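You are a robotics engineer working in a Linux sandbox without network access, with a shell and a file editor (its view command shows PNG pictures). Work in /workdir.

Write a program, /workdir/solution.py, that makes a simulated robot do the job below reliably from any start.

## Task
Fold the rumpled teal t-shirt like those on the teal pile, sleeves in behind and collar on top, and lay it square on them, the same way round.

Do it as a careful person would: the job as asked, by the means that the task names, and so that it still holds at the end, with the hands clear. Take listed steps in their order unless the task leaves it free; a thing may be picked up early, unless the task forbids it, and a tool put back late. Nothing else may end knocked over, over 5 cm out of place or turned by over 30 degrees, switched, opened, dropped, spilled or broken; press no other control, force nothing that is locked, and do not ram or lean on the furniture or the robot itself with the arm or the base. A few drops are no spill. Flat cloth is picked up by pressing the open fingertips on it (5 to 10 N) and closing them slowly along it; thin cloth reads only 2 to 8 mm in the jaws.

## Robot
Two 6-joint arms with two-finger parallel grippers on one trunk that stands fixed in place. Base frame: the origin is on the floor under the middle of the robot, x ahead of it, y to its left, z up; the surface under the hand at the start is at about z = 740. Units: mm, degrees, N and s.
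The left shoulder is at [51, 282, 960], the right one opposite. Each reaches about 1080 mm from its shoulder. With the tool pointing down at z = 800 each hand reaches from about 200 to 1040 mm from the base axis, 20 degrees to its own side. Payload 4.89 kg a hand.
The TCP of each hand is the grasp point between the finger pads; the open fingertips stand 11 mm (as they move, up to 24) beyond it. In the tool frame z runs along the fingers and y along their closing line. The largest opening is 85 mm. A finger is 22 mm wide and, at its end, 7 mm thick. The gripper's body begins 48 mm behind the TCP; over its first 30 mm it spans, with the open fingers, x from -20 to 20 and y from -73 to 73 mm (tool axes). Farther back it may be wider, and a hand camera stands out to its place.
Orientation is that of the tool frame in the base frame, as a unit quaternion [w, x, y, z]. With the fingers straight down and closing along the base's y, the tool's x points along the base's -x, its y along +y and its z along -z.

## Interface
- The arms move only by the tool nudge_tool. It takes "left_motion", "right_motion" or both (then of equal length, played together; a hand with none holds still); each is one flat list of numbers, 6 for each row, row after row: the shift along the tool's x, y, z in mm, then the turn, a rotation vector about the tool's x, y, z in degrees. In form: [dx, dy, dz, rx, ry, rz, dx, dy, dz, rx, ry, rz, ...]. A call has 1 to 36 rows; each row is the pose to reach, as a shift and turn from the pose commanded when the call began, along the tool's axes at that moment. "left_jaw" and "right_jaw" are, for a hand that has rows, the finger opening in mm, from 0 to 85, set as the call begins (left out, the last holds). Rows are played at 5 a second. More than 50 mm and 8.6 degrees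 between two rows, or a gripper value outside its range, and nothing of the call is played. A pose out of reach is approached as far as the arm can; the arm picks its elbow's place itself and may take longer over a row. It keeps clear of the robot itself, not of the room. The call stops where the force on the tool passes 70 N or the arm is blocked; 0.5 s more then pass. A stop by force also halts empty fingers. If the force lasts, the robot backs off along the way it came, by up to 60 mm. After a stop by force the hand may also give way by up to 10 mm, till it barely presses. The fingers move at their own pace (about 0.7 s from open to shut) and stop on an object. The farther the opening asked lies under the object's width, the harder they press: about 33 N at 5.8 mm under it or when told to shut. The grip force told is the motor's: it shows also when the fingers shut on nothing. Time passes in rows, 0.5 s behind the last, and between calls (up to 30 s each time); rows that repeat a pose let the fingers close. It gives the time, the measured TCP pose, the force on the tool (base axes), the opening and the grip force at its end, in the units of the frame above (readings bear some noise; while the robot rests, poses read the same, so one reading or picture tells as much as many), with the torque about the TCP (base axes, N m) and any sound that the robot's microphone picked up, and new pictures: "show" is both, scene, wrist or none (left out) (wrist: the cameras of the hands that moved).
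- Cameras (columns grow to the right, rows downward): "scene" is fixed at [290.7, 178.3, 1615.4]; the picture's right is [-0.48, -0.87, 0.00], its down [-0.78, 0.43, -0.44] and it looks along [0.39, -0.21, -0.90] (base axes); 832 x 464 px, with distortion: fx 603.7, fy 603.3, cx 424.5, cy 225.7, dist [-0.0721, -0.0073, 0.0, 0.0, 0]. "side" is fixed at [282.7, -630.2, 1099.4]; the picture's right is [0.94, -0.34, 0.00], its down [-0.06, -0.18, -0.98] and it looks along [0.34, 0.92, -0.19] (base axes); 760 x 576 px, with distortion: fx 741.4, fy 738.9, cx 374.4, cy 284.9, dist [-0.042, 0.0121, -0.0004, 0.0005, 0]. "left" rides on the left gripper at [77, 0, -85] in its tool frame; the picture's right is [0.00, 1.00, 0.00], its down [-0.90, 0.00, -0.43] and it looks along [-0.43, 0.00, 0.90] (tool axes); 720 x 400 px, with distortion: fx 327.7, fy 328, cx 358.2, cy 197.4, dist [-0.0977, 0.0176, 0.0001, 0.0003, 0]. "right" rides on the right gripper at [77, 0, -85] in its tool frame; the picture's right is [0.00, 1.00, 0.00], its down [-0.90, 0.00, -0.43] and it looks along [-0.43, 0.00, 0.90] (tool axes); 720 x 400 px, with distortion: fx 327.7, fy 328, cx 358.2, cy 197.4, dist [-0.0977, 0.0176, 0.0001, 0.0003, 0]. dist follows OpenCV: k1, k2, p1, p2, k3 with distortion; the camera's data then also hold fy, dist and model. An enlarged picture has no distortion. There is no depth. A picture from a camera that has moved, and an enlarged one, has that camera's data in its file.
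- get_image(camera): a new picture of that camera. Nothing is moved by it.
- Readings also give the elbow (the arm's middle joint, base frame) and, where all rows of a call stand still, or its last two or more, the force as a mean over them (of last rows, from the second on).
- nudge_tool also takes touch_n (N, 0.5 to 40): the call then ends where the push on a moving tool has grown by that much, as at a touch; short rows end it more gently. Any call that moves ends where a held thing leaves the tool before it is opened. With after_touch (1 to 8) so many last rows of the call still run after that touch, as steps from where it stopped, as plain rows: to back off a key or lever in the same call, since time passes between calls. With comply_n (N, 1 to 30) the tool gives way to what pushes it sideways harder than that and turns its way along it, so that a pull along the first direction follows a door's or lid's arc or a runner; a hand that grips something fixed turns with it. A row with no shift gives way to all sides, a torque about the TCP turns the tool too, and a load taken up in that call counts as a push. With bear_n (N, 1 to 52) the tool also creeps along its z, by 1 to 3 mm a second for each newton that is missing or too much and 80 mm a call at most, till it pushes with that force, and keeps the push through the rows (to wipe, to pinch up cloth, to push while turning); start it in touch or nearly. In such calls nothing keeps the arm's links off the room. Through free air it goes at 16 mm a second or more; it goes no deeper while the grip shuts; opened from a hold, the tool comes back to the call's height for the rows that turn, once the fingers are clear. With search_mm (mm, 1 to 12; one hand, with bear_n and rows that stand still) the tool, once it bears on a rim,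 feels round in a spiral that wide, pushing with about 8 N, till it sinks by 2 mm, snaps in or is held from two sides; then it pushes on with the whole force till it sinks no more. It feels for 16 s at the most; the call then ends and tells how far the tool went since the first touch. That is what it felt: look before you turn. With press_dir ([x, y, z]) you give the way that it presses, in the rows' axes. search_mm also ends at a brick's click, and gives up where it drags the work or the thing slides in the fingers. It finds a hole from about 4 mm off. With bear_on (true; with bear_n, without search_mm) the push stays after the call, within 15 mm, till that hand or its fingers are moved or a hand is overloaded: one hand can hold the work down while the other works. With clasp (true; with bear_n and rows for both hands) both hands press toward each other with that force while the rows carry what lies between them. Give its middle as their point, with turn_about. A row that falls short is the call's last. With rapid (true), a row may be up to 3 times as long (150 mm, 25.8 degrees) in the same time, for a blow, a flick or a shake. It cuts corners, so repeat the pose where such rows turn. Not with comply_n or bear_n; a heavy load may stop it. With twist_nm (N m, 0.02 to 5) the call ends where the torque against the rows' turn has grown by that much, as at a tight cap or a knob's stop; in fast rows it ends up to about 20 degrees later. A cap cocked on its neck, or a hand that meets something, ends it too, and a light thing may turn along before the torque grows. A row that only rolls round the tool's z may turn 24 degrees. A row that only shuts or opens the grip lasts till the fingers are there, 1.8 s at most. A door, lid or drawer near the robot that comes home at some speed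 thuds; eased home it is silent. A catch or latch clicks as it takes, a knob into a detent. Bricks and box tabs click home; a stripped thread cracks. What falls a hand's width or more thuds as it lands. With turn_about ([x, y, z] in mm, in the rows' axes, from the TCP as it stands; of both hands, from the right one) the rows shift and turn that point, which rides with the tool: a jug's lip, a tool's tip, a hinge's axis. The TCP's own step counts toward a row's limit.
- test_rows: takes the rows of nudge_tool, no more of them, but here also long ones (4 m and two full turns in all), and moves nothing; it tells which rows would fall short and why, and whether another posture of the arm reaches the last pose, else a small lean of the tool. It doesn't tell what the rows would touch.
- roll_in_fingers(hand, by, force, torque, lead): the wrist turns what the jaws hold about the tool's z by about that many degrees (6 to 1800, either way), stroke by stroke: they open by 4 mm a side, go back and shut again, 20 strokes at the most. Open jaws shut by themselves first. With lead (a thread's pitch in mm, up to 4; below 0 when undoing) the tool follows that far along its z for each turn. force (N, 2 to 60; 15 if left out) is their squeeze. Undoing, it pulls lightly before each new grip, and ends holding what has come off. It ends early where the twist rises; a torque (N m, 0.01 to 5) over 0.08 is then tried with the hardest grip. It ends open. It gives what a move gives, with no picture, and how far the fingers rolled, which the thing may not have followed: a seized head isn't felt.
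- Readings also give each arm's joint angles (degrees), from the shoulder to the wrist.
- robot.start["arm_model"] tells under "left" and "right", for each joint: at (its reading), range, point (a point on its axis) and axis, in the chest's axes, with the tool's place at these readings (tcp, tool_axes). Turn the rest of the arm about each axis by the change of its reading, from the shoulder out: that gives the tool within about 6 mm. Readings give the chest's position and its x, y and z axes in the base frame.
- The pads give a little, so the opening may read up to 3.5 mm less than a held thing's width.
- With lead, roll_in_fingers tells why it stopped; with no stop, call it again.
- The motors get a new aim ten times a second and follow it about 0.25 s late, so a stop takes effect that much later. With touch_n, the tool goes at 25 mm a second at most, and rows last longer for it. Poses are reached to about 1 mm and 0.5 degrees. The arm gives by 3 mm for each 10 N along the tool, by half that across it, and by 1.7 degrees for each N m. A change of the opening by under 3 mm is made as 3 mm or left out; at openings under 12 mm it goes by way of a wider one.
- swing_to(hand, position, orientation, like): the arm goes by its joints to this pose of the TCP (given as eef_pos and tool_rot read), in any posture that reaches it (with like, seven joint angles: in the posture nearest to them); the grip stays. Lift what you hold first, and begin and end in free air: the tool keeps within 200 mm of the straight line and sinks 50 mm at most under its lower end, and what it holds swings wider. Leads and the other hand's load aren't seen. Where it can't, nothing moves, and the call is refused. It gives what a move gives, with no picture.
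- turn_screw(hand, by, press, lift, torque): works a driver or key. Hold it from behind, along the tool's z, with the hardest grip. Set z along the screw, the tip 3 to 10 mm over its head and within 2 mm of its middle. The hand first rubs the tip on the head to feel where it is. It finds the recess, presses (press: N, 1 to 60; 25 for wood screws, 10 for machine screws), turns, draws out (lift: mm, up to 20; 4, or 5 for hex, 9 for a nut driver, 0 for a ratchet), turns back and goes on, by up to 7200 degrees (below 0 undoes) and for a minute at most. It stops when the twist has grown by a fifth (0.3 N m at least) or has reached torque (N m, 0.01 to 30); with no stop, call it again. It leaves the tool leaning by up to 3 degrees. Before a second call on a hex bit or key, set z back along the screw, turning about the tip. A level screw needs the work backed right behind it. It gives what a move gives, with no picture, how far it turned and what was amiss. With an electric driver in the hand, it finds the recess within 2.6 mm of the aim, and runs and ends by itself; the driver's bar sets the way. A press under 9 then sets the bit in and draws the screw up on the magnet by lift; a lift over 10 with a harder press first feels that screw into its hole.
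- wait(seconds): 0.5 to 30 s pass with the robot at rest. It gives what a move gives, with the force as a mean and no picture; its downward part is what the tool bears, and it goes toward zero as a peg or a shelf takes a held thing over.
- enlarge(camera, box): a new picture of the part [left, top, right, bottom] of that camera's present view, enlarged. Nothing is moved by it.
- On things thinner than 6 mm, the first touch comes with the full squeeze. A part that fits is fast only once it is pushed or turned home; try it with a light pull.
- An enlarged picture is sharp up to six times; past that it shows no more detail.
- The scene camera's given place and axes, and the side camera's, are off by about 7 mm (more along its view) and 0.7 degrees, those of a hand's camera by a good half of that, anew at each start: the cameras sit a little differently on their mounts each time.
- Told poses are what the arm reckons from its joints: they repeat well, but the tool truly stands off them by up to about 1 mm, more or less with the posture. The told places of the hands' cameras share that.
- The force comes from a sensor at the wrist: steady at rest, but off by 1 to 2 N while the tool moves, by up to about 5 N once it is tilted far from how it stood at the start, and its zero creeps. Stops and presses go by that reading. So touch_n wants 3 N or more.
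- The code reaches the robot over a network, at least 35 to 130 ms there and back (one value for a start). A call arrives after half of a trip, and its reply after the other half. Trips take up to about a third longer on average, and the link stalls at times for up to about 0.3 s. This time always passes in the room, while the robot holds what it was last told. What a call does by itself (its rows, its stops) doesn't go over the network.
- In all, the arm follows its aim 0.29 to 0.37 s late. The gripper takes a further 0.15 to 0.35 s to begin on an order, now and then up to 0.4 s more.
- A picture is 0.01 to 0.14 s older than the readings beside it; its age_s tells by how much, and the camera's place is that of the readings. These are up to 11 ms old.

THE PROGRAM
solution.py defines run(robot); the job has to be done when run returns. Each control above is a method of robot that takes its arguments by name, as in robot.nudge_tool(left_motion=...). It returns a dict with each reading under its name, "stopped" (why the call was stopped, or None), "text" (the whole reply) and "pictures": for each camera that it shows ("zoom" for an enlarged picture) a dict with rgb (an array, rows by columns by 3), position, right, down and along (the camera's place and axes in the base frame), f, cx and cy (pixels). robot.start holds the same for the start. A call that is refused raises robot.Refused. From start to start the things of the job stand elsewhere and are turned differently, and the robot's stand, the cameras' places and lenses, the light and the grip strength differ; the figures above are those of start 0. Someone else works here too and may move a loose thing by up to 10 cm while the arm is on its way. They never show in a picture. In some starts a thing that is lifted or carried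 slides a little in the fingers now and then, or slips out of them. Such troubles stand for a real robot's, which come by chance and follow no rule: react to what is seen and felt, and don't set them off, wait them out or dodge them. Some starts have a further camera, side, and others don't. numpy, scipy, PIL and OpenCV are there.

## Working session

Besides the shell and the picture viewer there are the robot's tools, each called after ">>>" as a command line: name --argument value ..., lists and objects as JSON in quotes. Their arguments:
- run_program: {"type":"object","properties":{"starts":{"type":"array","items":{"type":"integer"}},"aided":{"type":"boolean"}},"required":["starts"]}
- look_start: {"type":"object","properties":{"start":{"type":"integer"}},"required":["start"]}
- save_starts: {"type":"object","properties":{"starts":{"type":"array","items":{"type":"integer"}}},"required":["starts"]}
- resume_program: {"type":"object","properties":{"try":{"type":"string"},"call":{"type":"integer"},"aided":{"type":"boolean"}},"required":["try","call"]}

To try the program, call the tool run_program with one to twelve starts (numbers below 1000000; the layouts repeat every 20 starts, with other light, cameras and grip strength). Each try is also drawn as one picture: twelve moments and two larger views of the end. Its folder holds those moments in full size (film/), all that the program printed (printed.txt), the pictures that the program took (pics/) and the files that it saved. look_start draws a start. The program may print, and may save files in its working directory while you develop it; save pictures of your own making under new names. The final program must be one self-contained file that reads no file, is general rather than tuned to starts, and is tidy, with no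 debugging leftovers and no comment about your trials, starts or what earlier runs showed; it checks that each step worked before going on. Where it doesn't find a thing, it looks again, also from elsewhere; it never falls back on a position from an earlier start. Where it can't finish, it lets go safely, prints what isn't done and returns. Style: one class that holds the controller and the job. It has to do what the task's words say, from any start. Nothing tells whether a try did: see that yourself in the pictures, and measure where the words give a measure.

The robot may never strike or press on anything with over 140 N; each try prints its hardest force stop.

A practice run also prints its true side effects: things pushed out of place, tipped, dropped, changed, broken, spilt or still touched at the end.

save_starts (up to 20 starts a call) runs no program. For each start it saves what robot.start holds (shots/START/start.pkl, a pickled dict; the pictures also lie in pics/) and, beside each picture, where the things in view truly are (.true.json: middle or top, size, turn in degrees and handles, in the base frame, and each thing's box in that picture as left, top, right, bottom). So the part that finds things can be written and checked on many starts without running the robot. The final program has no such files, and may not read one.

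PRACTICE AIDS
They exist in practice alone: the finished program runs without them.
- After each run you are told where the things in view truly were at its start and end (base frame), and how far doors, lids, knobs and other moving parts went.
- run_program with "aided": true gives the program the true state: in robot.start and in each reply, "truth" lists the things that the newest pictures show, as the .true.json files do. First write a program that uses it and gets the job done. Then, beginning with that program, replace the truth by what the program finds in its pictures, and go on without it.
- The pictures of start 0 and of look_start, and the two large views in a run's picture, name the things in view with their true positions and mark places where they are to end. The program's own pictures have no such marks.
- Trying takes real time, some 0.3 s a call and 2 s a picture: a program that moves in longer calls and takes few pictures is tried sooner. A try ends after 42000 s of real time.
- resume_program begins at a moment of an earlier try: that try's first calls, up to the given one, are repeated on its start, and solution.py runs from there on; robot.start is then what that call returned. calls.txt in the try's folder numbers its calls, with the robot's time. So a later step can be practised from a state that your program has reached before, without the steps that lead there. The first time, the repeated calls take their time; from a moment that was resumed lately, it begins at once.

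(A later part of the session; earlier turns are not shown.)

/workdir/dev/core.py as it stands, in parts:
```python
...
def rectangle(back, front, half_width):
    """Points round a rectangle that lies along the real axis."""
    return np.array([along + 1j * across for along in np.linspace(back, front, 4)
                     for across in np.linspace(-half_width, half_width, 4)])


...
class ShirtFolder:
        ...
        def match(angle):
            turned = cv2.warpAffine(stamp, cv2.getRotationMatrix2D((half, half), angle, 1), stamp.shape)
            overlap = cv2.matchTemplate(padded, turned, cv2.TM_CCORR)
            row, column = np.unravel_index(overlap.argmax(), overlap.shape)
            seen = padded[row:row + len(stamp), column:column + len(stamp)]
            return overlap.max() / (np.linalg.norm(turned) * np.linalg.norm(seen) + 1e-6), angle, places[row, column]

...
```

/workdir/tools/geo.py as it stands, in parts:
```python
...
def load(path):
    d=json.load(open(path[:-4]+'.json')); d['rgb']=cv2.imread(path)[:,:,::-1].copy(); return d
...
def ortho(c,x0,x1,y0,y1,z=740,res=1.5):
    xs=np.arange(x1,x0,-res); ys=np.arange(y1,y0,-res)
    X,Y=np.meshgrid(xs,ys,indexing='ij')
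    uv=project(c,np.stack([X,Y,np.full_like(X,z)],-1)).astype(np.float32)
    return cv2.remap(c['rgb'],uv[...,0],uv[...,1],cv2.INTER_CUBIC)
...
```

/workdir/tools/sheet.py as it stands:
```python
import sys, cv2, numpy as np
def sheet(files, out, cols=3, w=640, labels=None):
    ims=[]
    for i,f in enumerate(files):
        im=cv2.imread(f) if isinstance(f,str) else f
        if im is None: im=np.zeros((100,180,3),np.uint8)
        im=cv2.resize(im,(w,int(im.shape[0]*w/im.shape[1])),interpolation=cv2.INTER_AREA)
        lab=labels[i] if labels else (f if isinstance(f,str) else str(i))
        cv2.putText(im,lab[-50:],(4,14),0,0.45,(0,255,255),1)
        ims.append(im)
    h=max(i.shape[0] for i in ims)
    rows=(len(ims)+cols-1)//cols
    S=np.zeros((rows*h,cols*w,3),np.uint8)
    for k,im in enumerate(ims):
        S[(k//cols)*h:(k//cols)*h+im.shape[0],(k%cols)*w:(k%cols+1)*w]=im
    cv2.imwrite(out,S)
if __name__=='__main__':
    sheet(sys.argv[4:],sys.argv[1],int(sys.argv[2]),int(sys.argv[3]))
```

>>> run_program --starts '[0,5,7,8,9,18,19,2,4,16,10,17]' --aided true

```text
start 0: the program ran to its end; ended at 136 s after 92 calls; force stops 0; side effects: shirt is still touched; picture: runs/008_start0/film.png
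truly, at the start (base frame, mm): teal t-shirt middle [675.0, -2.0, 779.0], its own corners (two of the hem, then the upper outer ends) [[587.0, 97.0, 742.0], [644.0, 37.0, 742.0], [631.0, -55.0, 741.0], [664.0, 143.0, 741.0]], the middle of its top edge [776.0, -69.0, 742.0], 14% lying open; folded teal t-shirt middle [650.0, 386.0, 769.0], turned -89.0 degrees; folded teal t-shirt middle [656.0, 378.0, 749.0], turned -91.0 degrees
truly, at the end (base frame, mm): teal t-shirt middle [887.0, -129.0, 766.0], its own corners (two of the hem, then the upper outer ends) [[936.0, 193.0, 744.0], [901.0, 154.0, 753.0], [721.0, -136.0, 742.0], [729.0, -116.0, 740.0]], the middle of its top edge [853.0, -330.0, 742.0], 25% lying open; orange remover bottle middle [730.0, -470.0, 790.0], turned -90.0 degrees; green tape roll middle [662.0, -505.0, 749.0], turned -90.0 degrees; blue spray bottle middle [730.0, -600.0, 799.0], turned -90.0 degrees; leaflet middle [969.0, -660.0, 873.0], turned -90.0 degrees; red dust blower middle [650.0, -595.0, 800.0], turned -90.0 degrees; yellow cloth middle [528.0, -504.0, 762.0], its own corners [[473.0, -500.0, 741.0], [504.0, -613.0, 741.0], [477.0, -513.0, 794.0], [563.0, -360.0, 741.0]], 26% lying open
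Starting over: the corners of the hem were not found
let go at 135
time up 135
end 135 7220

start 5: the program ran to its end; ended at 142 s after 103 calls; force stops 0; side effects: none; picture: runs/008_start5/film.png
truly, at the start (base frame, mm): teal t-shirt middle [593.0, -7.0, 779.0], its own corners (two of the hem, then the upper outer ends) [[461.0, 0.0, 742.0], [543.0, -2.0, 742.0], [600.0, -76.0, 741.0], [482.0, 87.0, 741.0]], the middle of its top edge [712.0, 17.0, 742.0], 14% lying open; folded teal t-shirt middle [650.0, 386.0, 769.0], turned -89.0 degrees; folded teal t-shirt middle [656.0, 378.0, 749.0], turned -91.0 degrees; orange remover bottle middle [730.0, -470.0, 790.0], turned -90.0 degrees; yellow cloth middle [528.0, -504.0, 762.0], its own corners [[473.0, -500.0, 741.0], [504.0, -613.0, 741.0], [477.0, -513.0, 794.0], [563.0, -360.0, 741.0]], 26% lying open
truly, at the end (base frame, mm): teal t-shirt middle [678.0, -39.0, 756.0], its own corners (two of the hem, then the upper outer ends) [[648.0, -34.0, 742.0], [833.0, -102.0, 745.0], [826.0, -49.0, 745.0], [478.0, -69.0, 741.0]], the middle of its top edge [593.0, 33.0, 742.0], 36% lying open; folded teal t-shirt middle [650.0, 386.0, 769.0], turned -89.0 degrees; folded teal t-shirt middle [656.0, 378.0, 749.0], turned -91.0 degrees; orange remover bottle middle [730.0, -470.0, 790.0], turned -90.0 degrees
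Starting over: stopped in row 3 (left hand): the held thing left the tool; the commanded pose is now the measured one
let go at 141
time up 141
end 141 8030

start 7: the program ran to its end; ended at 125 s after 92 calls; force stops 0; side effects: shirt is still touched; picture: runs/008_start7/film.png
truly, at the start (base frame, mm): teal t-shirt middle [582.0, -16.0, 779.0], its own corners (two of the hem, then the upper outer ends) [[453.0, 16.0, 742.0], [534.0, -1.0, 742.0], [575.0, -85.0, 741.0], [491.0, 97.0, 741.0]], the middle of its top edge [703.0, -14.0, 742.0], 14% lying open; folded teal t-shirt middle [650.0, 386.0, 769.0], turned -89.0 degrees; folded teal t-shirt middle [656.0, 378.0, 749.0], turned -91.0 degrees
truly, at the end (base frame, mm): teal t-shirt middle [874.0, -122.0, 771.0], its own corners (two of the hem, then the upper outer ends) [[747.0, 34.0, 741.0], [847.0, 143.0, 752.0], [743.0, -106.0, 747.0], [738.0, -141.0, 742.0]], the middle of its top edge [908.0, -338.0, 760.0], 23% lying open; orange remover bottle middle [730.0, -470.0, 790.0], turned -90.0 degrees; green tape roll middle [662.0, -505.0, 749.0], turned -90.0 degrees; blue spray bottle middle [730.0, -600.0, 799.0], turned -90.0 degrees; leaflet middle [969.0, -660.0, 873.0], turned -90.0 degrees; folded teal t-shirt middle [656.0, 378.0, 749.0], turned -91.0 degrees; folded teal t-shirt middle [650.0, 386.0, 769.0], turned -89.0 degrees
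Starting over: the corners of the hem were not found
let go at 125
time up 125
end 125 6992

start 8: the program ran to its end; ended at 121 s after 92 calls; force stops 0; side effects: shirt is still touched; picture: runs/008_start8/film.png
truly, at the start (base frame, mm): teal t-shirt middle [603.0, -21.0, 779.0], its own corners (two of the hem, then the upper outer ends) [[510.0, 73.0, 742.0], [570.0, 16.0, 742.0], [561.0, -77.0, 741.0], [585.0, 123.0, 741.0]], the middle of its top edge [708.0, -83.0, 742.0], 14% lying open; folded teal t-shirt middle [650.0, 386.0, 769.0], turned -89.0 degrees; folded teal t-shirt middle [656.0, 378.0, 749.0], turned -91.0 degrees; yellow cloth middle [528.0, -504.0, 762.0], its own corners [[473.0, -500.0, 741.0], [504.0, -613.0, 741.0], [477.0, -513.0, 794.0], [563.0, -360.0, 741.0]], 26% lying open
truly, at the end (base frame, mm): teal t-shirt middle [875.0, -131.0, 769.0], its own corners (two of the hem, then the upper outer ends) [[753.0, 54.0, 743.0], [923.0, 138.0, 742.0], [740.0, -109.0, 753.0], [730.0, -120.0, 742.0]], the middle of its top edge [847.0, -283.0, 744.0], 23% lying open; orange remover bottle middle [730.0, -470.0, 790.0], turned -90.0 degrees; green tape roll middle [662.0, -505.0, 749.0], turned -90.0 degrees; folded teal t-shirt middle [656.0, 378.0, 749.0], turned -91.0 degrees; folded teal t-shirt middle [650.0, 386.0, 769.0], turned -89.0 degrees; blue spray bottle middle [730.0, -600.0, 799.0], turned -90.0 degrees; leaflet middle [969.0, -660.0, 873.0], turned -90.0 degrees; red dust blower middle [650.0, -595.0, 800.0], turned -90.0 degrees
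Starting over: the corners of the hem were not found
let go at 121
time up 121
end 121 6237

start 9: the program ran to its end; ended at 91 s after 67 calls; force stops 0; side effects: shirt is still touched; picture: runs/008_start9/film.png
truly, at the start (base frame, mm): teal t-shirt middle [652.0, -17.0, 779.0], its own corners (two of the hem, then the upper outer ends) [[564.0, 82.0, 742.0], [621.0, 22.0, 742.0], [607.0, -70.0, 741.0], [641.0, 128.0, 741.0]], the middle of its top edge [753.0, -84.0, 742.0], 14% lying open; folded teal t-shirt middle [650.0, 386.0, 769.0], turned -89.0 degrees; folded teal t-shirt middle [656.0, 378.0, 749.0], turned -91.0 degrees; orange remover bottle middle [730.0, -470.0, 790.0], turned -90.0 degrees; yellow cloth middle [528.0, -504.0, 762.0], its own corners [[473.0, -500.0, 741.0], [504.0, -613.0, 741.0], [477.0, -513.0, 794.0], [563.0, -360.0, 741.0]], 26% lying open; green tape roll middle [662.0, -505.0, 749.0], turned -90.0 degrees; red dust blower middle [650.0, -595.0, 800.0], turned -90.0 degrees
truly, at the end (base frame, mm): teal t-shirt middle [480.0, -302.0, 1049.0], its own corners (two of the hem, then the upper outer ends) [[463.0, -353.0, 742.0], [465.0, -292.0, 747.0], [508.0, -396.0, 1007.0], [513.0, -245.0, 970.0]], the middle of its top edge [515.0, -291.0, 1184.0], 7% lying open
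Starting over: the left hand holds no cloth
let go at 91
time up 91
end 91 4441

start 18: the program ran to its end; ended at 104 s after 76 calls; force stops 0; side effects: none; picture: runs/008_start18/film.png
truly, at the start (base frame, mm): teal t-shirt middle [635.0, 30.0, 779.0], its own corners (two of the hem, then the upper outer ends) [[509.0, 70.0, 742.0], [588.0, 48.0, 742.0], [624.0, -38.0, 741.0], [551.0, 149.0, 741.0]], the middle of its top edge [756.0, 24.0, 742.0], 14% lying open; folded teal t-shirt middle [650.0, 386.0, 769.0], turned -89.0 degrees; yellow cloth middle [528.0, -504.0, 762.0], its own corners [[473.0, -500.0, 741.0], [504.0, -613.0, 741.0], [477.0, -513.0, 794.0], [563.0, -360.0, 741.0]], 26% lying open; orange remover bottle middle [730.0, -470.0, 790.0], turned -90.0 degrees; folded teal t-shirt middle [656.0, 378.0, 749.0], turned -91.0 degrees; green tape roll middle [662.0, -505.0, 749.0], turned -90.0 degrees; red dust blower middle [650.0, -595.0, 800.0], turned -90.0 degrees; blue spray bottle middle [730.0, -600.0, 799.0], turned -90.0 degrees
truly, at the end (base frame, mm): teal t-shirt middle [684.0, -78.0, 752.0], its own corners (two of the hem, then the upper outer ends) [[893.0, -211.0, 782.0], [845.0, 74.0, 769.0], [592.0, 42.0, 741.0], [488.0, -250.0, 756.0]], the middle of its top edge [442.0, -83.0, 744.0], 55% lying open; yellow cloth middle [528.0, -504.0, 762.0], its own corners [[473.0, -500.0, 741.0], [504.0, -613.0, 741.0], [477.0, -513.0, 794.0], [562.0, -359.0, 741.0]], 26% lying open
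Starting over: the shirt does not lie open
let go at 103
time up 103
end 103 4898

start 19: the program ran to its end; ended at 179 s after 115 calls; force stops 0; side effects: none; picture: runs/008_start19/film.png
truly, at the start (base frame, mm): teal t-shirt middle [624.0, -17.0, 779.0], its own corners (two of the hem, then the upper outer ends) [[495.0, 10.0, 742.0], [576.0, -4.0, 742.0], [620.0, -86.0, 741.0], [530.0, 93.0, 741.0]], the middle of its top edge [745.0, -11.0, 742.0], 14% lying open; folded teal t-shirt middle [650.0, 386.0, 769.0], turned -89.0 degrees; folded teal t-shirt middle [656.0, 378.0, 749.0], turned -91.0 degrees; orange remover bottle middle [730.0, -470.0, 790.0], turned -90.0 degrees; green tape roll middle [662.0, -505.0, 749.0], turned -90.0 degrees; yellow cloth middle [528.0, -504.0, 762.0], its own corners [[473.0, -500.0, 741.0], [504.0, -613.0, 741.0], [477.0, -513.0, 794.0], [563.0, -360.0, 741.0]], 26% lying open; red dust blower middle [650.0, -595.0, 800.0], turned -90.0 degrees; blue spray bottle middle [730.0, -600.0, 799.0], turned -90.0 degrees
truly, at the end (base frame, mm): teal t-shirt middle [628.0, 371.0, 790.0], its own corners (two of the hem, then the upper outer ends) [[770.0, 425.0, 781.0], [759.0, 351.0, 791.0], [723.0, 389.0, 790.0], [645.0, 326.0, 781.0]], the middle of its top edge [791.0, 382.0, 784.0], 28% lying open; yellow cloth middle [528.0, -504.0, 762.0], its own corners [[473.0, -500.0, 741.0], [504.0, -613.0, 741.0], [477.0, -513.0, 794.0], [563.0, -360.0, 741.0]], 26% lying open
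Starting over: the left hand holds no cloth
let go at 55
end 179 7992

start 2: the program ran to its end; ended at 129 s after 93 calls; force stops 0; side effects: shirt is still touched; picture: runs/008_start2/film.png
truly, at the start (base frame, mm): teal t-shirt middle [393.0, -30.0, 779.0], its own corners (two of the hem, then the upper outer ends) [[285.0, 47.0, 742.0], [354.0, 2.0, 742.0], [362.0, -92.0, 741.0], [350.0, 109.0, 741.0]], the middle of its top edge [506.0, -72.0, 742.0], 14% lying open; folded teal t-shirt middle [450.0, 386.0, 769.0], turned -89.0 degrees; folded teal t-shirt middle [456.0, 378.0, 749.0], turned -91.0 degrees; orange remover bottle middle [530.0, -470.0, 790.0], turned -90.0 degrees; green tape roll middle [462.0, -505.0, 749.0], turned -90.0 degrees
truly, at the end (base frame, mm): teal t-shirt middle [780.0, -110.0, 769.0], its own corners (two of the hem, then the upper outer ends) [[675.0, 82.0, 743.0], [694.0, 140.0, 751.0], [631.0, -120.0, 742.0], [669.0, -107.0, 741.0]], the middle of its top edge [771.0, -303.0, 747.0], 24% lying open; orange remover bottle middle [530.0, -470.0, 790.0], turned -90.0 degrees; leaflet middle [769.0, -660.0, 873.0], turned -90.0 degrees; folded teal t-shirt middle [455.0, 378.0, 749.0], turned -91.0 degrees; folded teal t-shirt middle [449.0, 385.0, 769.0], turned -89.0 degrees; blue spray bottle middle [530.0, -600.0, 799.0], turned -90.0 degrees
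Starting over: the corners of the hem were not found
let go at 129
time up 129
end 129 7299

start 4: the program ran to its end; ended at 147 s after 107 calls; force stops 0; side effects: shirt is still touched; picture: runs/008_start4/film.png
truly, at the start (base frame, mm): teal t-shirt middle [526.0, 4.0, 779.0], its own corners (two of the hem, then the upper outer ends) [[439.0, 105.0, 742.0], [495.0, 44.0, 742.0], [480.0, -48.0, 741.0], [518.0, 149.0, 741.0]], the middle of its top edge [626.0, -65.0, 742.0], 14% lying open; folded teal t-shirt middle [550.0, 386.0, 769.0], turned -89.0 degrees; folded teal t-shirt middle [556.0, 378.0, 749.0], turned -91.0 degrees; orange remover bottle middle [630.0, -470.0, 790.0], turned -90.0 degrees
truly, at the end (base frame, mm): teal t-shirt middle [812.0, -149.0, 769.0], its own corners (two of the hem, then the upper outer ends) [[760.0, 93.0, 741.0], [810.0, 87.0, 741.0], [658.0, -130.0, 744.0], [666.0, -178.0, 741.0]], the middle of its top edge [826.0, -334.0, 769.0], 24% lying open; orange remover bottle middle [630.0, -470.0, 790.0], turned -90.0 degrees; leaflet middle [869.0, -660.0, 873.0], turned -90.0 degrees; green tape roll middle [562.0, -505.0, 749.0], turned -90.0 degrees; blue spray bottle middle [630.0, -600.0, 799.0], turned -90.0 degrees; folded teal t-shirt middle [556.0, 378.0, 749.0], turned -91.0 degrees; folded teal t-shirt middle [550.0, 386.0, 769.0], turned -89.0 degrees; red dust blower middle [550.0, -595.0, 800.0], turned -90.0 degrees
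Starting over: stopped in row 4 (right hand): the held thing left the tool; the commanded pose is now the measured one
let go at 40
Starting over: the corners of the hem were not found
let go at 146
time up 146
end 146 7350

start 16: the program ran to its end; ended at 165 s after 102 calls; force stops 0; side effects: none; picture: runs/008_start16/film.png
truly, at the start (base frame, mm): teal t-shirt middle [631.0, 42.0, 779.0], its own corners (two of the hem, then the upper outer ends) [[500.0, 66.0, 742.0], [582.0, 54.0, 742.0], [628.0, -28.0, 741.0], [533.0, 149.0, 741.0]], the middle of its top edge [751.0, 51.0, 742.0], 14% lying open; folded teal t-shirt middle [700.0, 436.0, 769.0], turned -89.0 degrees; folded teal t-shirt middle [706.0, 428.0, 749.0], turned -91.0 degrees
truly, at the end (base frame, mm): teal t-shirt middle [637.0, 548.0, 809.0], its own corners (two of the hem, then the upper outer ends) [[607.0, 533.0, 823.0], [549.0, 493.0, 785.0], [769.0, 527.0, 793.0], [530.0, 461.0, 781.0]], the middle of its top edge [598.0, 533.0, 783.0], 13% lying open; yellow cloth middle [578.0, -454.0, 762.0], its own corners [[523.0, -450.0, 741.0], [554.0, -563.0, 741.0], [527.0, -463.0, 794.0], [613.0, -310.0, 741.0]], 26% lying open
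end 165 7930

start 10: the program ran to its end; ended at 138 s after 95 calls; force stops 0; side effects: shirt is still touched; picture: runs/008_start10/film.png
truly, at the start (base frame, mm): teal t-shirt middle [718.0, -35.0, 779.0], its own corners (two of the hem, then the upper outer ends) [[596.0, 17.0, 742.0], [673.0, -13.0, 742.0], [700.0, -102.0, 741.0], [646.0, 91.0, 741.0]], the middle of its top edge [838.0, -52.0, 742.0], 14% lying open; folded teal t-shirt middle [800.0, 386.0, 769.0], turned -89.0 degrees; folded teal t-shirt middle [806.0, 378.0, 749.0], turned -91.0 degrees; yellow cloth middle [678.0, -504.0, 762.0], its own corners [[623.0, -500.0, 741.0], [654.0, -613.0, 741.0], [627.0, -514.0, 794.0], [713.0, -360.0, 741.0]], 26% lying open
truly, at the end (base frame, mm): teal t-shirt middle [1000.0, -126.0, 767.0], its own corners (two of the hem, then the upper outer ends) [[1057.0, 188.0, 742.0], [993.0, 142.0, 750.0], [822.0, -148.0, 747.0], [824.0, -181.0, 741.0]], the middle of its top edge [988.0, -289.0, 746.0], 24% lying open; orange remover bottle middle [880.0, -470.0, 790.0], turned -90.0 degrees; folded teal t-shirt middle [806.0, 378.0, 749.0], turned -91.0 degrees; folded teal t-shirt middle [800.0, 386.0, 769.0], turned -89.0 degrees; leaflet middle [1119.0, -660.0, 873.0], turned -90.0 degrees
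Starting over: the corners of the hem were not found
let go at 137
time up 137
end 137 7516

start 17: the program ran to its end; ended at 124 s after 86 calls; force stops 1, the hardest at 84 N; side effects: shirt is still touched; picture: runs/008_start17/film.png
truly, at the start (base frame, mm): teal t-shirt middle [741.0, 40.0, 779.0], its own corners (two of the hem, then the upper outer ends) [[612.0, 67.0, 742.0], [693.0, 53.0, 742.0], [737.0, -29.0, 741.0], [646.0, 150.0, 741.0]], the middle of its top edge [862.0, 46.0, 742.0], 14% lying open; folded teal t-shirt middle [750.0, 436.0, 769.0], turned -89.0 degrees; folded teal t-shirt middle [756.0, 428.0, 749.0], turned -91.0 degrees
truly, at the end (base frame, mm): teal t-shirt middle [835.0, 114.0, 959.0], its own corners (two of the hem, then the upper outer ends) [[950.0, 30.0, 747.0], [868.0, 36.0, 854.0], [897.0, 113.0, 1277.0], [728.0, 111.0, 742.0]], the middle of its top edge [940.0, 175.0, 963.0], 11% lying open
Starting over: stopped in row 12 (right hand): the force on the tool passed its limit at 84 N (the readings are from after the stop) (hand on the other arm); the commanded pose is now the measured one
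let go at 124
time up 124
end 124 5633
```

```bash
cd /workdir; cat > tools/vs.py <<'EOF'
"""vs.py run first last cams cols w : sheet of logged pictures"""
import sys,pickle,os
sys.path.insert(0,'/workdir/tools')
from sheet import sheet
def pick(run,a,b,cams):
    idx=pickle.load(open(f'/workdir/runs/{run}/index.pkl','rb'))
    return [(f'/workdir/runs/{run}/{n}',f'{run[4:]} {n[1:-4]} {w[:24]}') for n,w,t,c in idx if a<=int(n[1:4])<=b and n[5:-4] in cams]
if __name__=='__main__':
    run,a,b,cams,cols,w=sys.argv[1:7]; L=pick(run,int(a),int(b),cams.split(','))
    sheet([f for f,_ in L],sys.argv[7] if len(sys.argv)>7 else '/workdir/view/a.png',int(cols),int(w),[l for _,l in L]); print(len(L))
EOF
cat > tools/lg.py <<'EOF'
import sys,re
run=sys.argv[1]; a,b=int(sys.argv[2]),int(sys.argv[3]); 
for l in open(f'/workdir/runs/{run}/log.txt'):
    m=re.match(r'\[(\d+)\|(\d+)\|([\d.]+)\](.*)',l)
    if not m: print(l.rstrip()[:200]); continue
    if not a<=int(m[1])<=b: continue
    t=m[4]
    if 'TRUTH' in t:
        if len(sys.argv)>4:
            d=eval(t[t.index('{'):]); print(m[1],'   T',[[round(v) for v in c] for c in d['own_corners']],[round(v) for v in d['neck']],d.get('lies_open'))
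        continue
    t=re.sub(r'take_by_print|take_hem|lay_top_flat|fold_in_half|fold_onto_pile',lambda k:k[0].split('_')[-1],t).replace(', ',',').replace('pinch_corner/','')
    print(m[1],m[3],t.strip()[:230])
EOF
python tools/lg.py 008_start19 40 200; python tools/vs.py 008_start19 40 200 side,scene 4 480
```

```text
40 63.2 let_go L[388,360,1162] F[0,0,1] w44.9 R[632,-87,870] F[0,0,1] w6.9
43 65.5 let_go/release L[388,360,1162] F[0,-1,0] w44.9 R[632,-86,940] F[0,0,0] w44.9
43 65.5 plan (580-28j) -90
44 67.5 print/look L[604,12,1287] F[0,-1,1] w44.9 R[390,-359,1160] F[0,0,0] w44.9
45 67.5 print (583-54j) True
46 69.2 print L[390,360,1160] F[0,0,-1] w44.9 R[390,-358,1161] F[0,0,0] w44.9
47 71.0 print L[390,360,1161] F[0,0,0] w44.9 R[588,-49,956] F[0,0,0] w50.8
47 71.0 print (583-40j) True
48 72.1 print/pinch L[391,360,1161] F[0,-1,0] w44.9 R[584,-40,892] F[0,0,1] w50.8
49 74.7 print/pinch L[390,360,1161] F[0,0,0] w44.9 R[584,-40,770] F[-1,1,22] w43.7
50 76.3 print/pinch/shift L[390,360,1161] F[1,0,0] w44.9 R[584,-41,769] F[0,1,10] w50.4
51 80.9 print/pinch/shift L[390,360,1161] F[0,0,0] w44.9 R[584,-40,773] F[-3,1,17] w6.4
52 83.7 print L[390,359,1161] F[0,0,0] w44.9 R[580,203,1452] F[0,1,0] w5.3
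55 87.4 print L[565,122,1056] F[0,0,0] w39.6 R[580,-318,880] F[0,1,0] w4.8
57 87.4 corner (638-1j) -118
58 89.9 print/pinch L[628,-21,834] F[0,0,1] w39.6 R[580,-318,880] F[-1,0,0] w4.8
59 91.3 print/pinch L[630,-21,766] F[0,0,6] w40.0 R[580,-318,880] F[0,0,0] w4.8
60 92.8 print/pinch/shift L[630,-20,768] F[1,0,9] w1.6 R[580,-318,880] F[0,0,0] w4.8
60 92.8 plan (676-76j) 0
61 96.0 hem L[458,90,1298] F[0,0,0] w1.2 R[456,-243,1300] F[0,0,-1] w4.8
64 99.0 hem L[775,94,994] F[0,-1,0] w1.2 R[775,-243,995] F[0,1,0] w4.8
66 99.0 corner (574-107j) -14
66 99.0 hem 451
67 101.3 hem L[916,93,871] F[0,0,0] w1.2 R[916,-245,872] F[-1,0,0] w4.8
70 103.5 hem/release L[916,93,871] F[0,0,0] w1.2 R[917,-245,941] F[0,-1,-1] w44.9
71 105.5 hem L[916,93,871] F[0,0,0] w1.2 R[593,-106,1035] F[0,0,0] w44.9
71 105.5 corner (606-96j) -11
72 107.4 hem/pinch L[916,93,871] F[0,0,0] w1.2 R[627,-100,834] F[0,0,0] w40.0
73 108.8 hem/pinch L[915,93,871] F[0,0,0] w1.2 R[628,-100,765] F[-1,0,5] w40.0
74 109.8 hem/pinch/shift L[915,93,871] F[0,0,0] w1.2 R[628,-100,765] F[0,1,8] w40.0
75 112.1 hem/pinch/shift L[915,93,871] F[0,0,0] w1.2 R[628,-100,766] F[-2,-1,12] w4.4
75 112.1 plan (516-76j) 0
76 116.0 flat L[398,109,1461] F[0,-1,-1] w1.2 R[398,-261,1457] F[0,0,-1] w4.4
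79 119.5 flat L[864,110,1069] F[0,0,1] w1.2 R[866,-261,1071] F[0,0,0] w4.4
82 122.0 flat L[887,110,830] F[0,0,1] w1.2 R[886,-261,831] F[-1,0,0] w4.4
85 124.2 flat/release L[886,110,900] F[0,0,0] w45.3 R[886,-261,901] F[0,0,0] w44.9
86 126.6 half/measure_shirt/look L[573,-40,1284] F[0,0,0] w45.3 R[390,-361,1161] F[0,0,0] w44.9
87 126.6 match (680-68j) 174.5 0.93
87 126.6 top edge [(-320,-999),(-280,-999),(-240,93),(-200,150),(-160,180),(-120,206),(-80,215),(-40,209),(0,205),(40,201),(80,198),(120,196),(160,192),(200,178),(240,126),(280,-999),(320,-999)]
87 126.6 top edge [(-320,-999),(-280,-999),(-240,93),(-200,150),(-160,180),(-120,206),(-80,215),(-40,209),(0,205),(40,201),(80,198),(120,196),(160,192),(200,178),(240,126),(280,-999),(320,-999)]
88 129.0 half/pinch L[561,134,833] F[0,-1,0] w40.5 R[496,-241,834] F[-1,0,0] w39.6
89 130.4 half/pinch L[560,134,765] F[0,1,5] w40.5 R[496,-242,764] F[-1,0,6] w40.0
90 132.2 half/pinch/shift L[558,122,767] F[0,-1,8] w3.7 R[499,-229,766] F[0,0,10] w3.7
90 132.2 plan (644-28j) 92
91 136.6 half L[810,139,1405] F[1,-1,0] w3.7 R[472,133,1404] F[0,0,0] w3.2
94 142.9 half L[811,96,772] F[0,0,1] w3.2 R[470,91,773] F[0,-1,2] w3.2
97 146.4 half/release L[811,98,842] F[0,0,1] w44.9 R[470,90,842] F[-1,0,0] w44.9
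98 148.8 pile/find_pile_again/look L[582,383,1277] F[0,0,0] w44.9 R[390,-359,1161] F[0,0,0] w44.9
99 148.8 match (562+383j) 1.5 1.0
100 151.0 pile/measure_shirt/look L[554,-13,1277] F[1,0,0] w44.9 R[391,-360,1160] F[0,0,0] w44.9
101 151.0 match (648-100j) 89.0 0.96
101 151.0 half length 342 366
102 154.1 pile/pinch L[791,75,825] F[0,0,0] w80.7 R[785,-173,822] F[0,0,0] w80.7
103 157.1 pile/pinch L[790,76,758] F[-1,0,9] w80.5 R[786,-169,757] F[0,0,8] w80.0
104 162.3 pile/pinch/shift L[791,76,768] F[-3,-1,30] w8.7 R[786,-168,768] F[-3,0,28] w7.1
105 167.4 pile L[757,229,1283] F[0,0,0] w8.1 R[511,220,1286] F[0,0,0] w6.9
108 172.3 pile L[755,252,821] F[1,1,1] w8.1 R[508,244,821] F[0,1,1] w6.9
111 175.4 pile/release L[755,211,878] F[1,0,1] w34.7 R[509,204,878] F[0,1,0] w34.7
112 178.7 look L[580,384,1275] F[0,0,0] w34.7 R[390,-360,1162] F[0,0,0] w34.7
28
```

View /workdir/view/a.png

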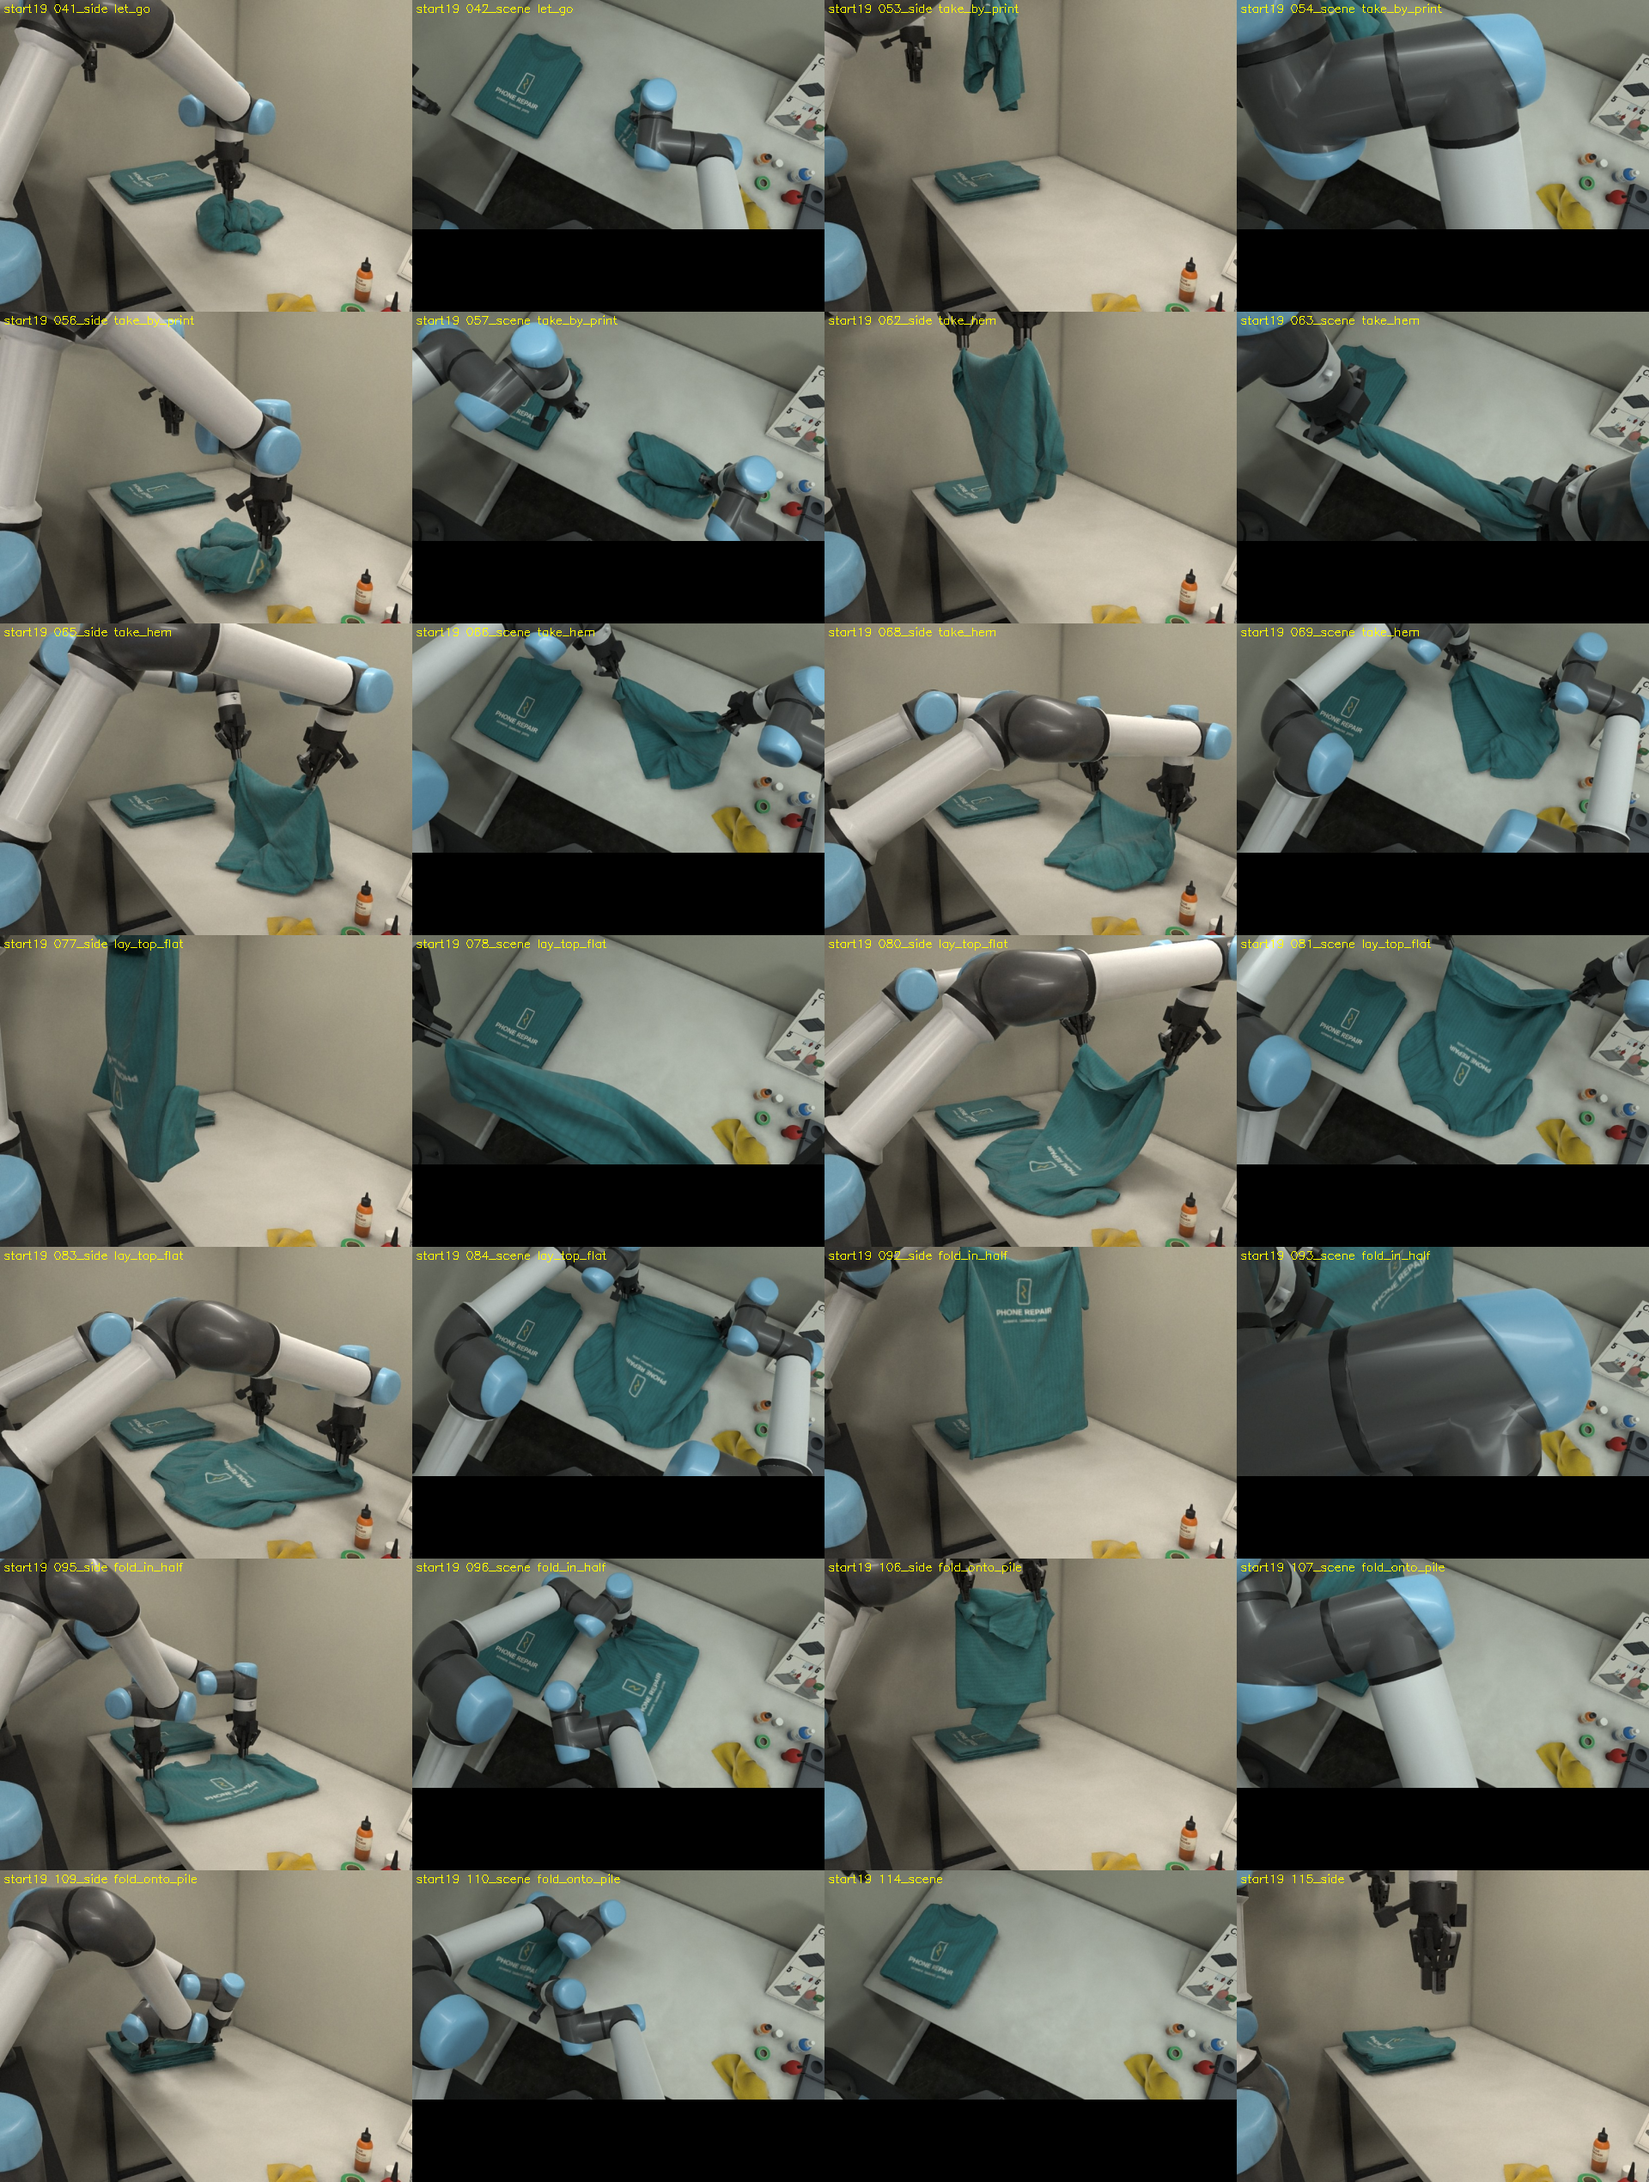

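```bash
cd /workdir; cat > tools/top.py <<'EOF'
import sys,pickle,numpy as np,cv2
sys.path.insert(0,'/workdir/tools')
from geo import ortho
def cam(run,n):
    idx=pickle.load(open(f'/workdir/runs/{run}/index.pkl','rb'))
    name,w,t,c=[i for i in idx if (i[0][1:-4]==n if isinstance(n,str) else int(i[0][1:4])==n)][0]
    return dict(c,rgb=cv2.imread(f'/workdir/runs/{run}/{name}'))
def top(run,n,mid,z=745,h=250,res=1,gain=1.6):
    im=ortho(cam(run,n),mid.real-h,mid.real+h,mid.imag-h,mid.imag+h,z,res); return cv2.convertScaleAbs(im,alpha=gain)
def px(p,mid,h=250,res=1): return (int((mid.imag+h-p.imag)/res),int((mid.real+h-p.real)/res))
EOF
python - <<'EOF'
import sys; sys.path.insert(0,'tools')
from top import *; from sheet import sheet
r='008_start19'; m=650+386j
ims=[top(r,99,m,778),top(r,113,m,795),top(r,87,650-60j,745,380,1.52),top(r,101,650-20j,748,380,1.52)]
for im in ims[:2]: cv2.rectangle(im,px(m+186+143j,m),px(m-186-143j,m),(0,0,255),1)
ims+=[cv2.resize(cam(r,114)['rgb'][40:300,20:280],(500,500),interpolation=cv2.INTER_CUBIC),cv2.resize(cam(r,115)['rgb'][200:460,180:440],(500,500),interpolation=cv2.INTER_CUBIC)]
sheet(ims,'view/a.png',3,500)
EOF
grep TRUTH runs/008_start19/log.txt | tail -1; grep survey runs/008_start19/log.txt | tail -1
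```

```text
[111|7980|175.4]    TRUTH {'centre': [628.0, 371.0, 790.0], 'corners': [[795.0, 230.0, 798.0], [778.0, 513.0, 790.0], [460.0, 506.0, 799.0], [484.0, 227.0, 788.0]], 'top_z': 823.0, 'own_corners': [[770.0, 425.0, 781.0], [759.0, 351.0, 791.0], [723.0, 389.0, 790.0], [645.0, 326.0, 781.0]], 'lies_open': 0.28, 'neck': [791.0, 382.0, 784.0]}
[15|105|26.1]    survey 740.6 38.1 {'middle': np.complex128(647.03+385.3j), 'heading': np.complex128(1+0.03j), 'length': np.float64(358.0), 'width': np.float64(282.0), 'lettering': np.complex128(562.05+383.17j)} (-5+1j)
```

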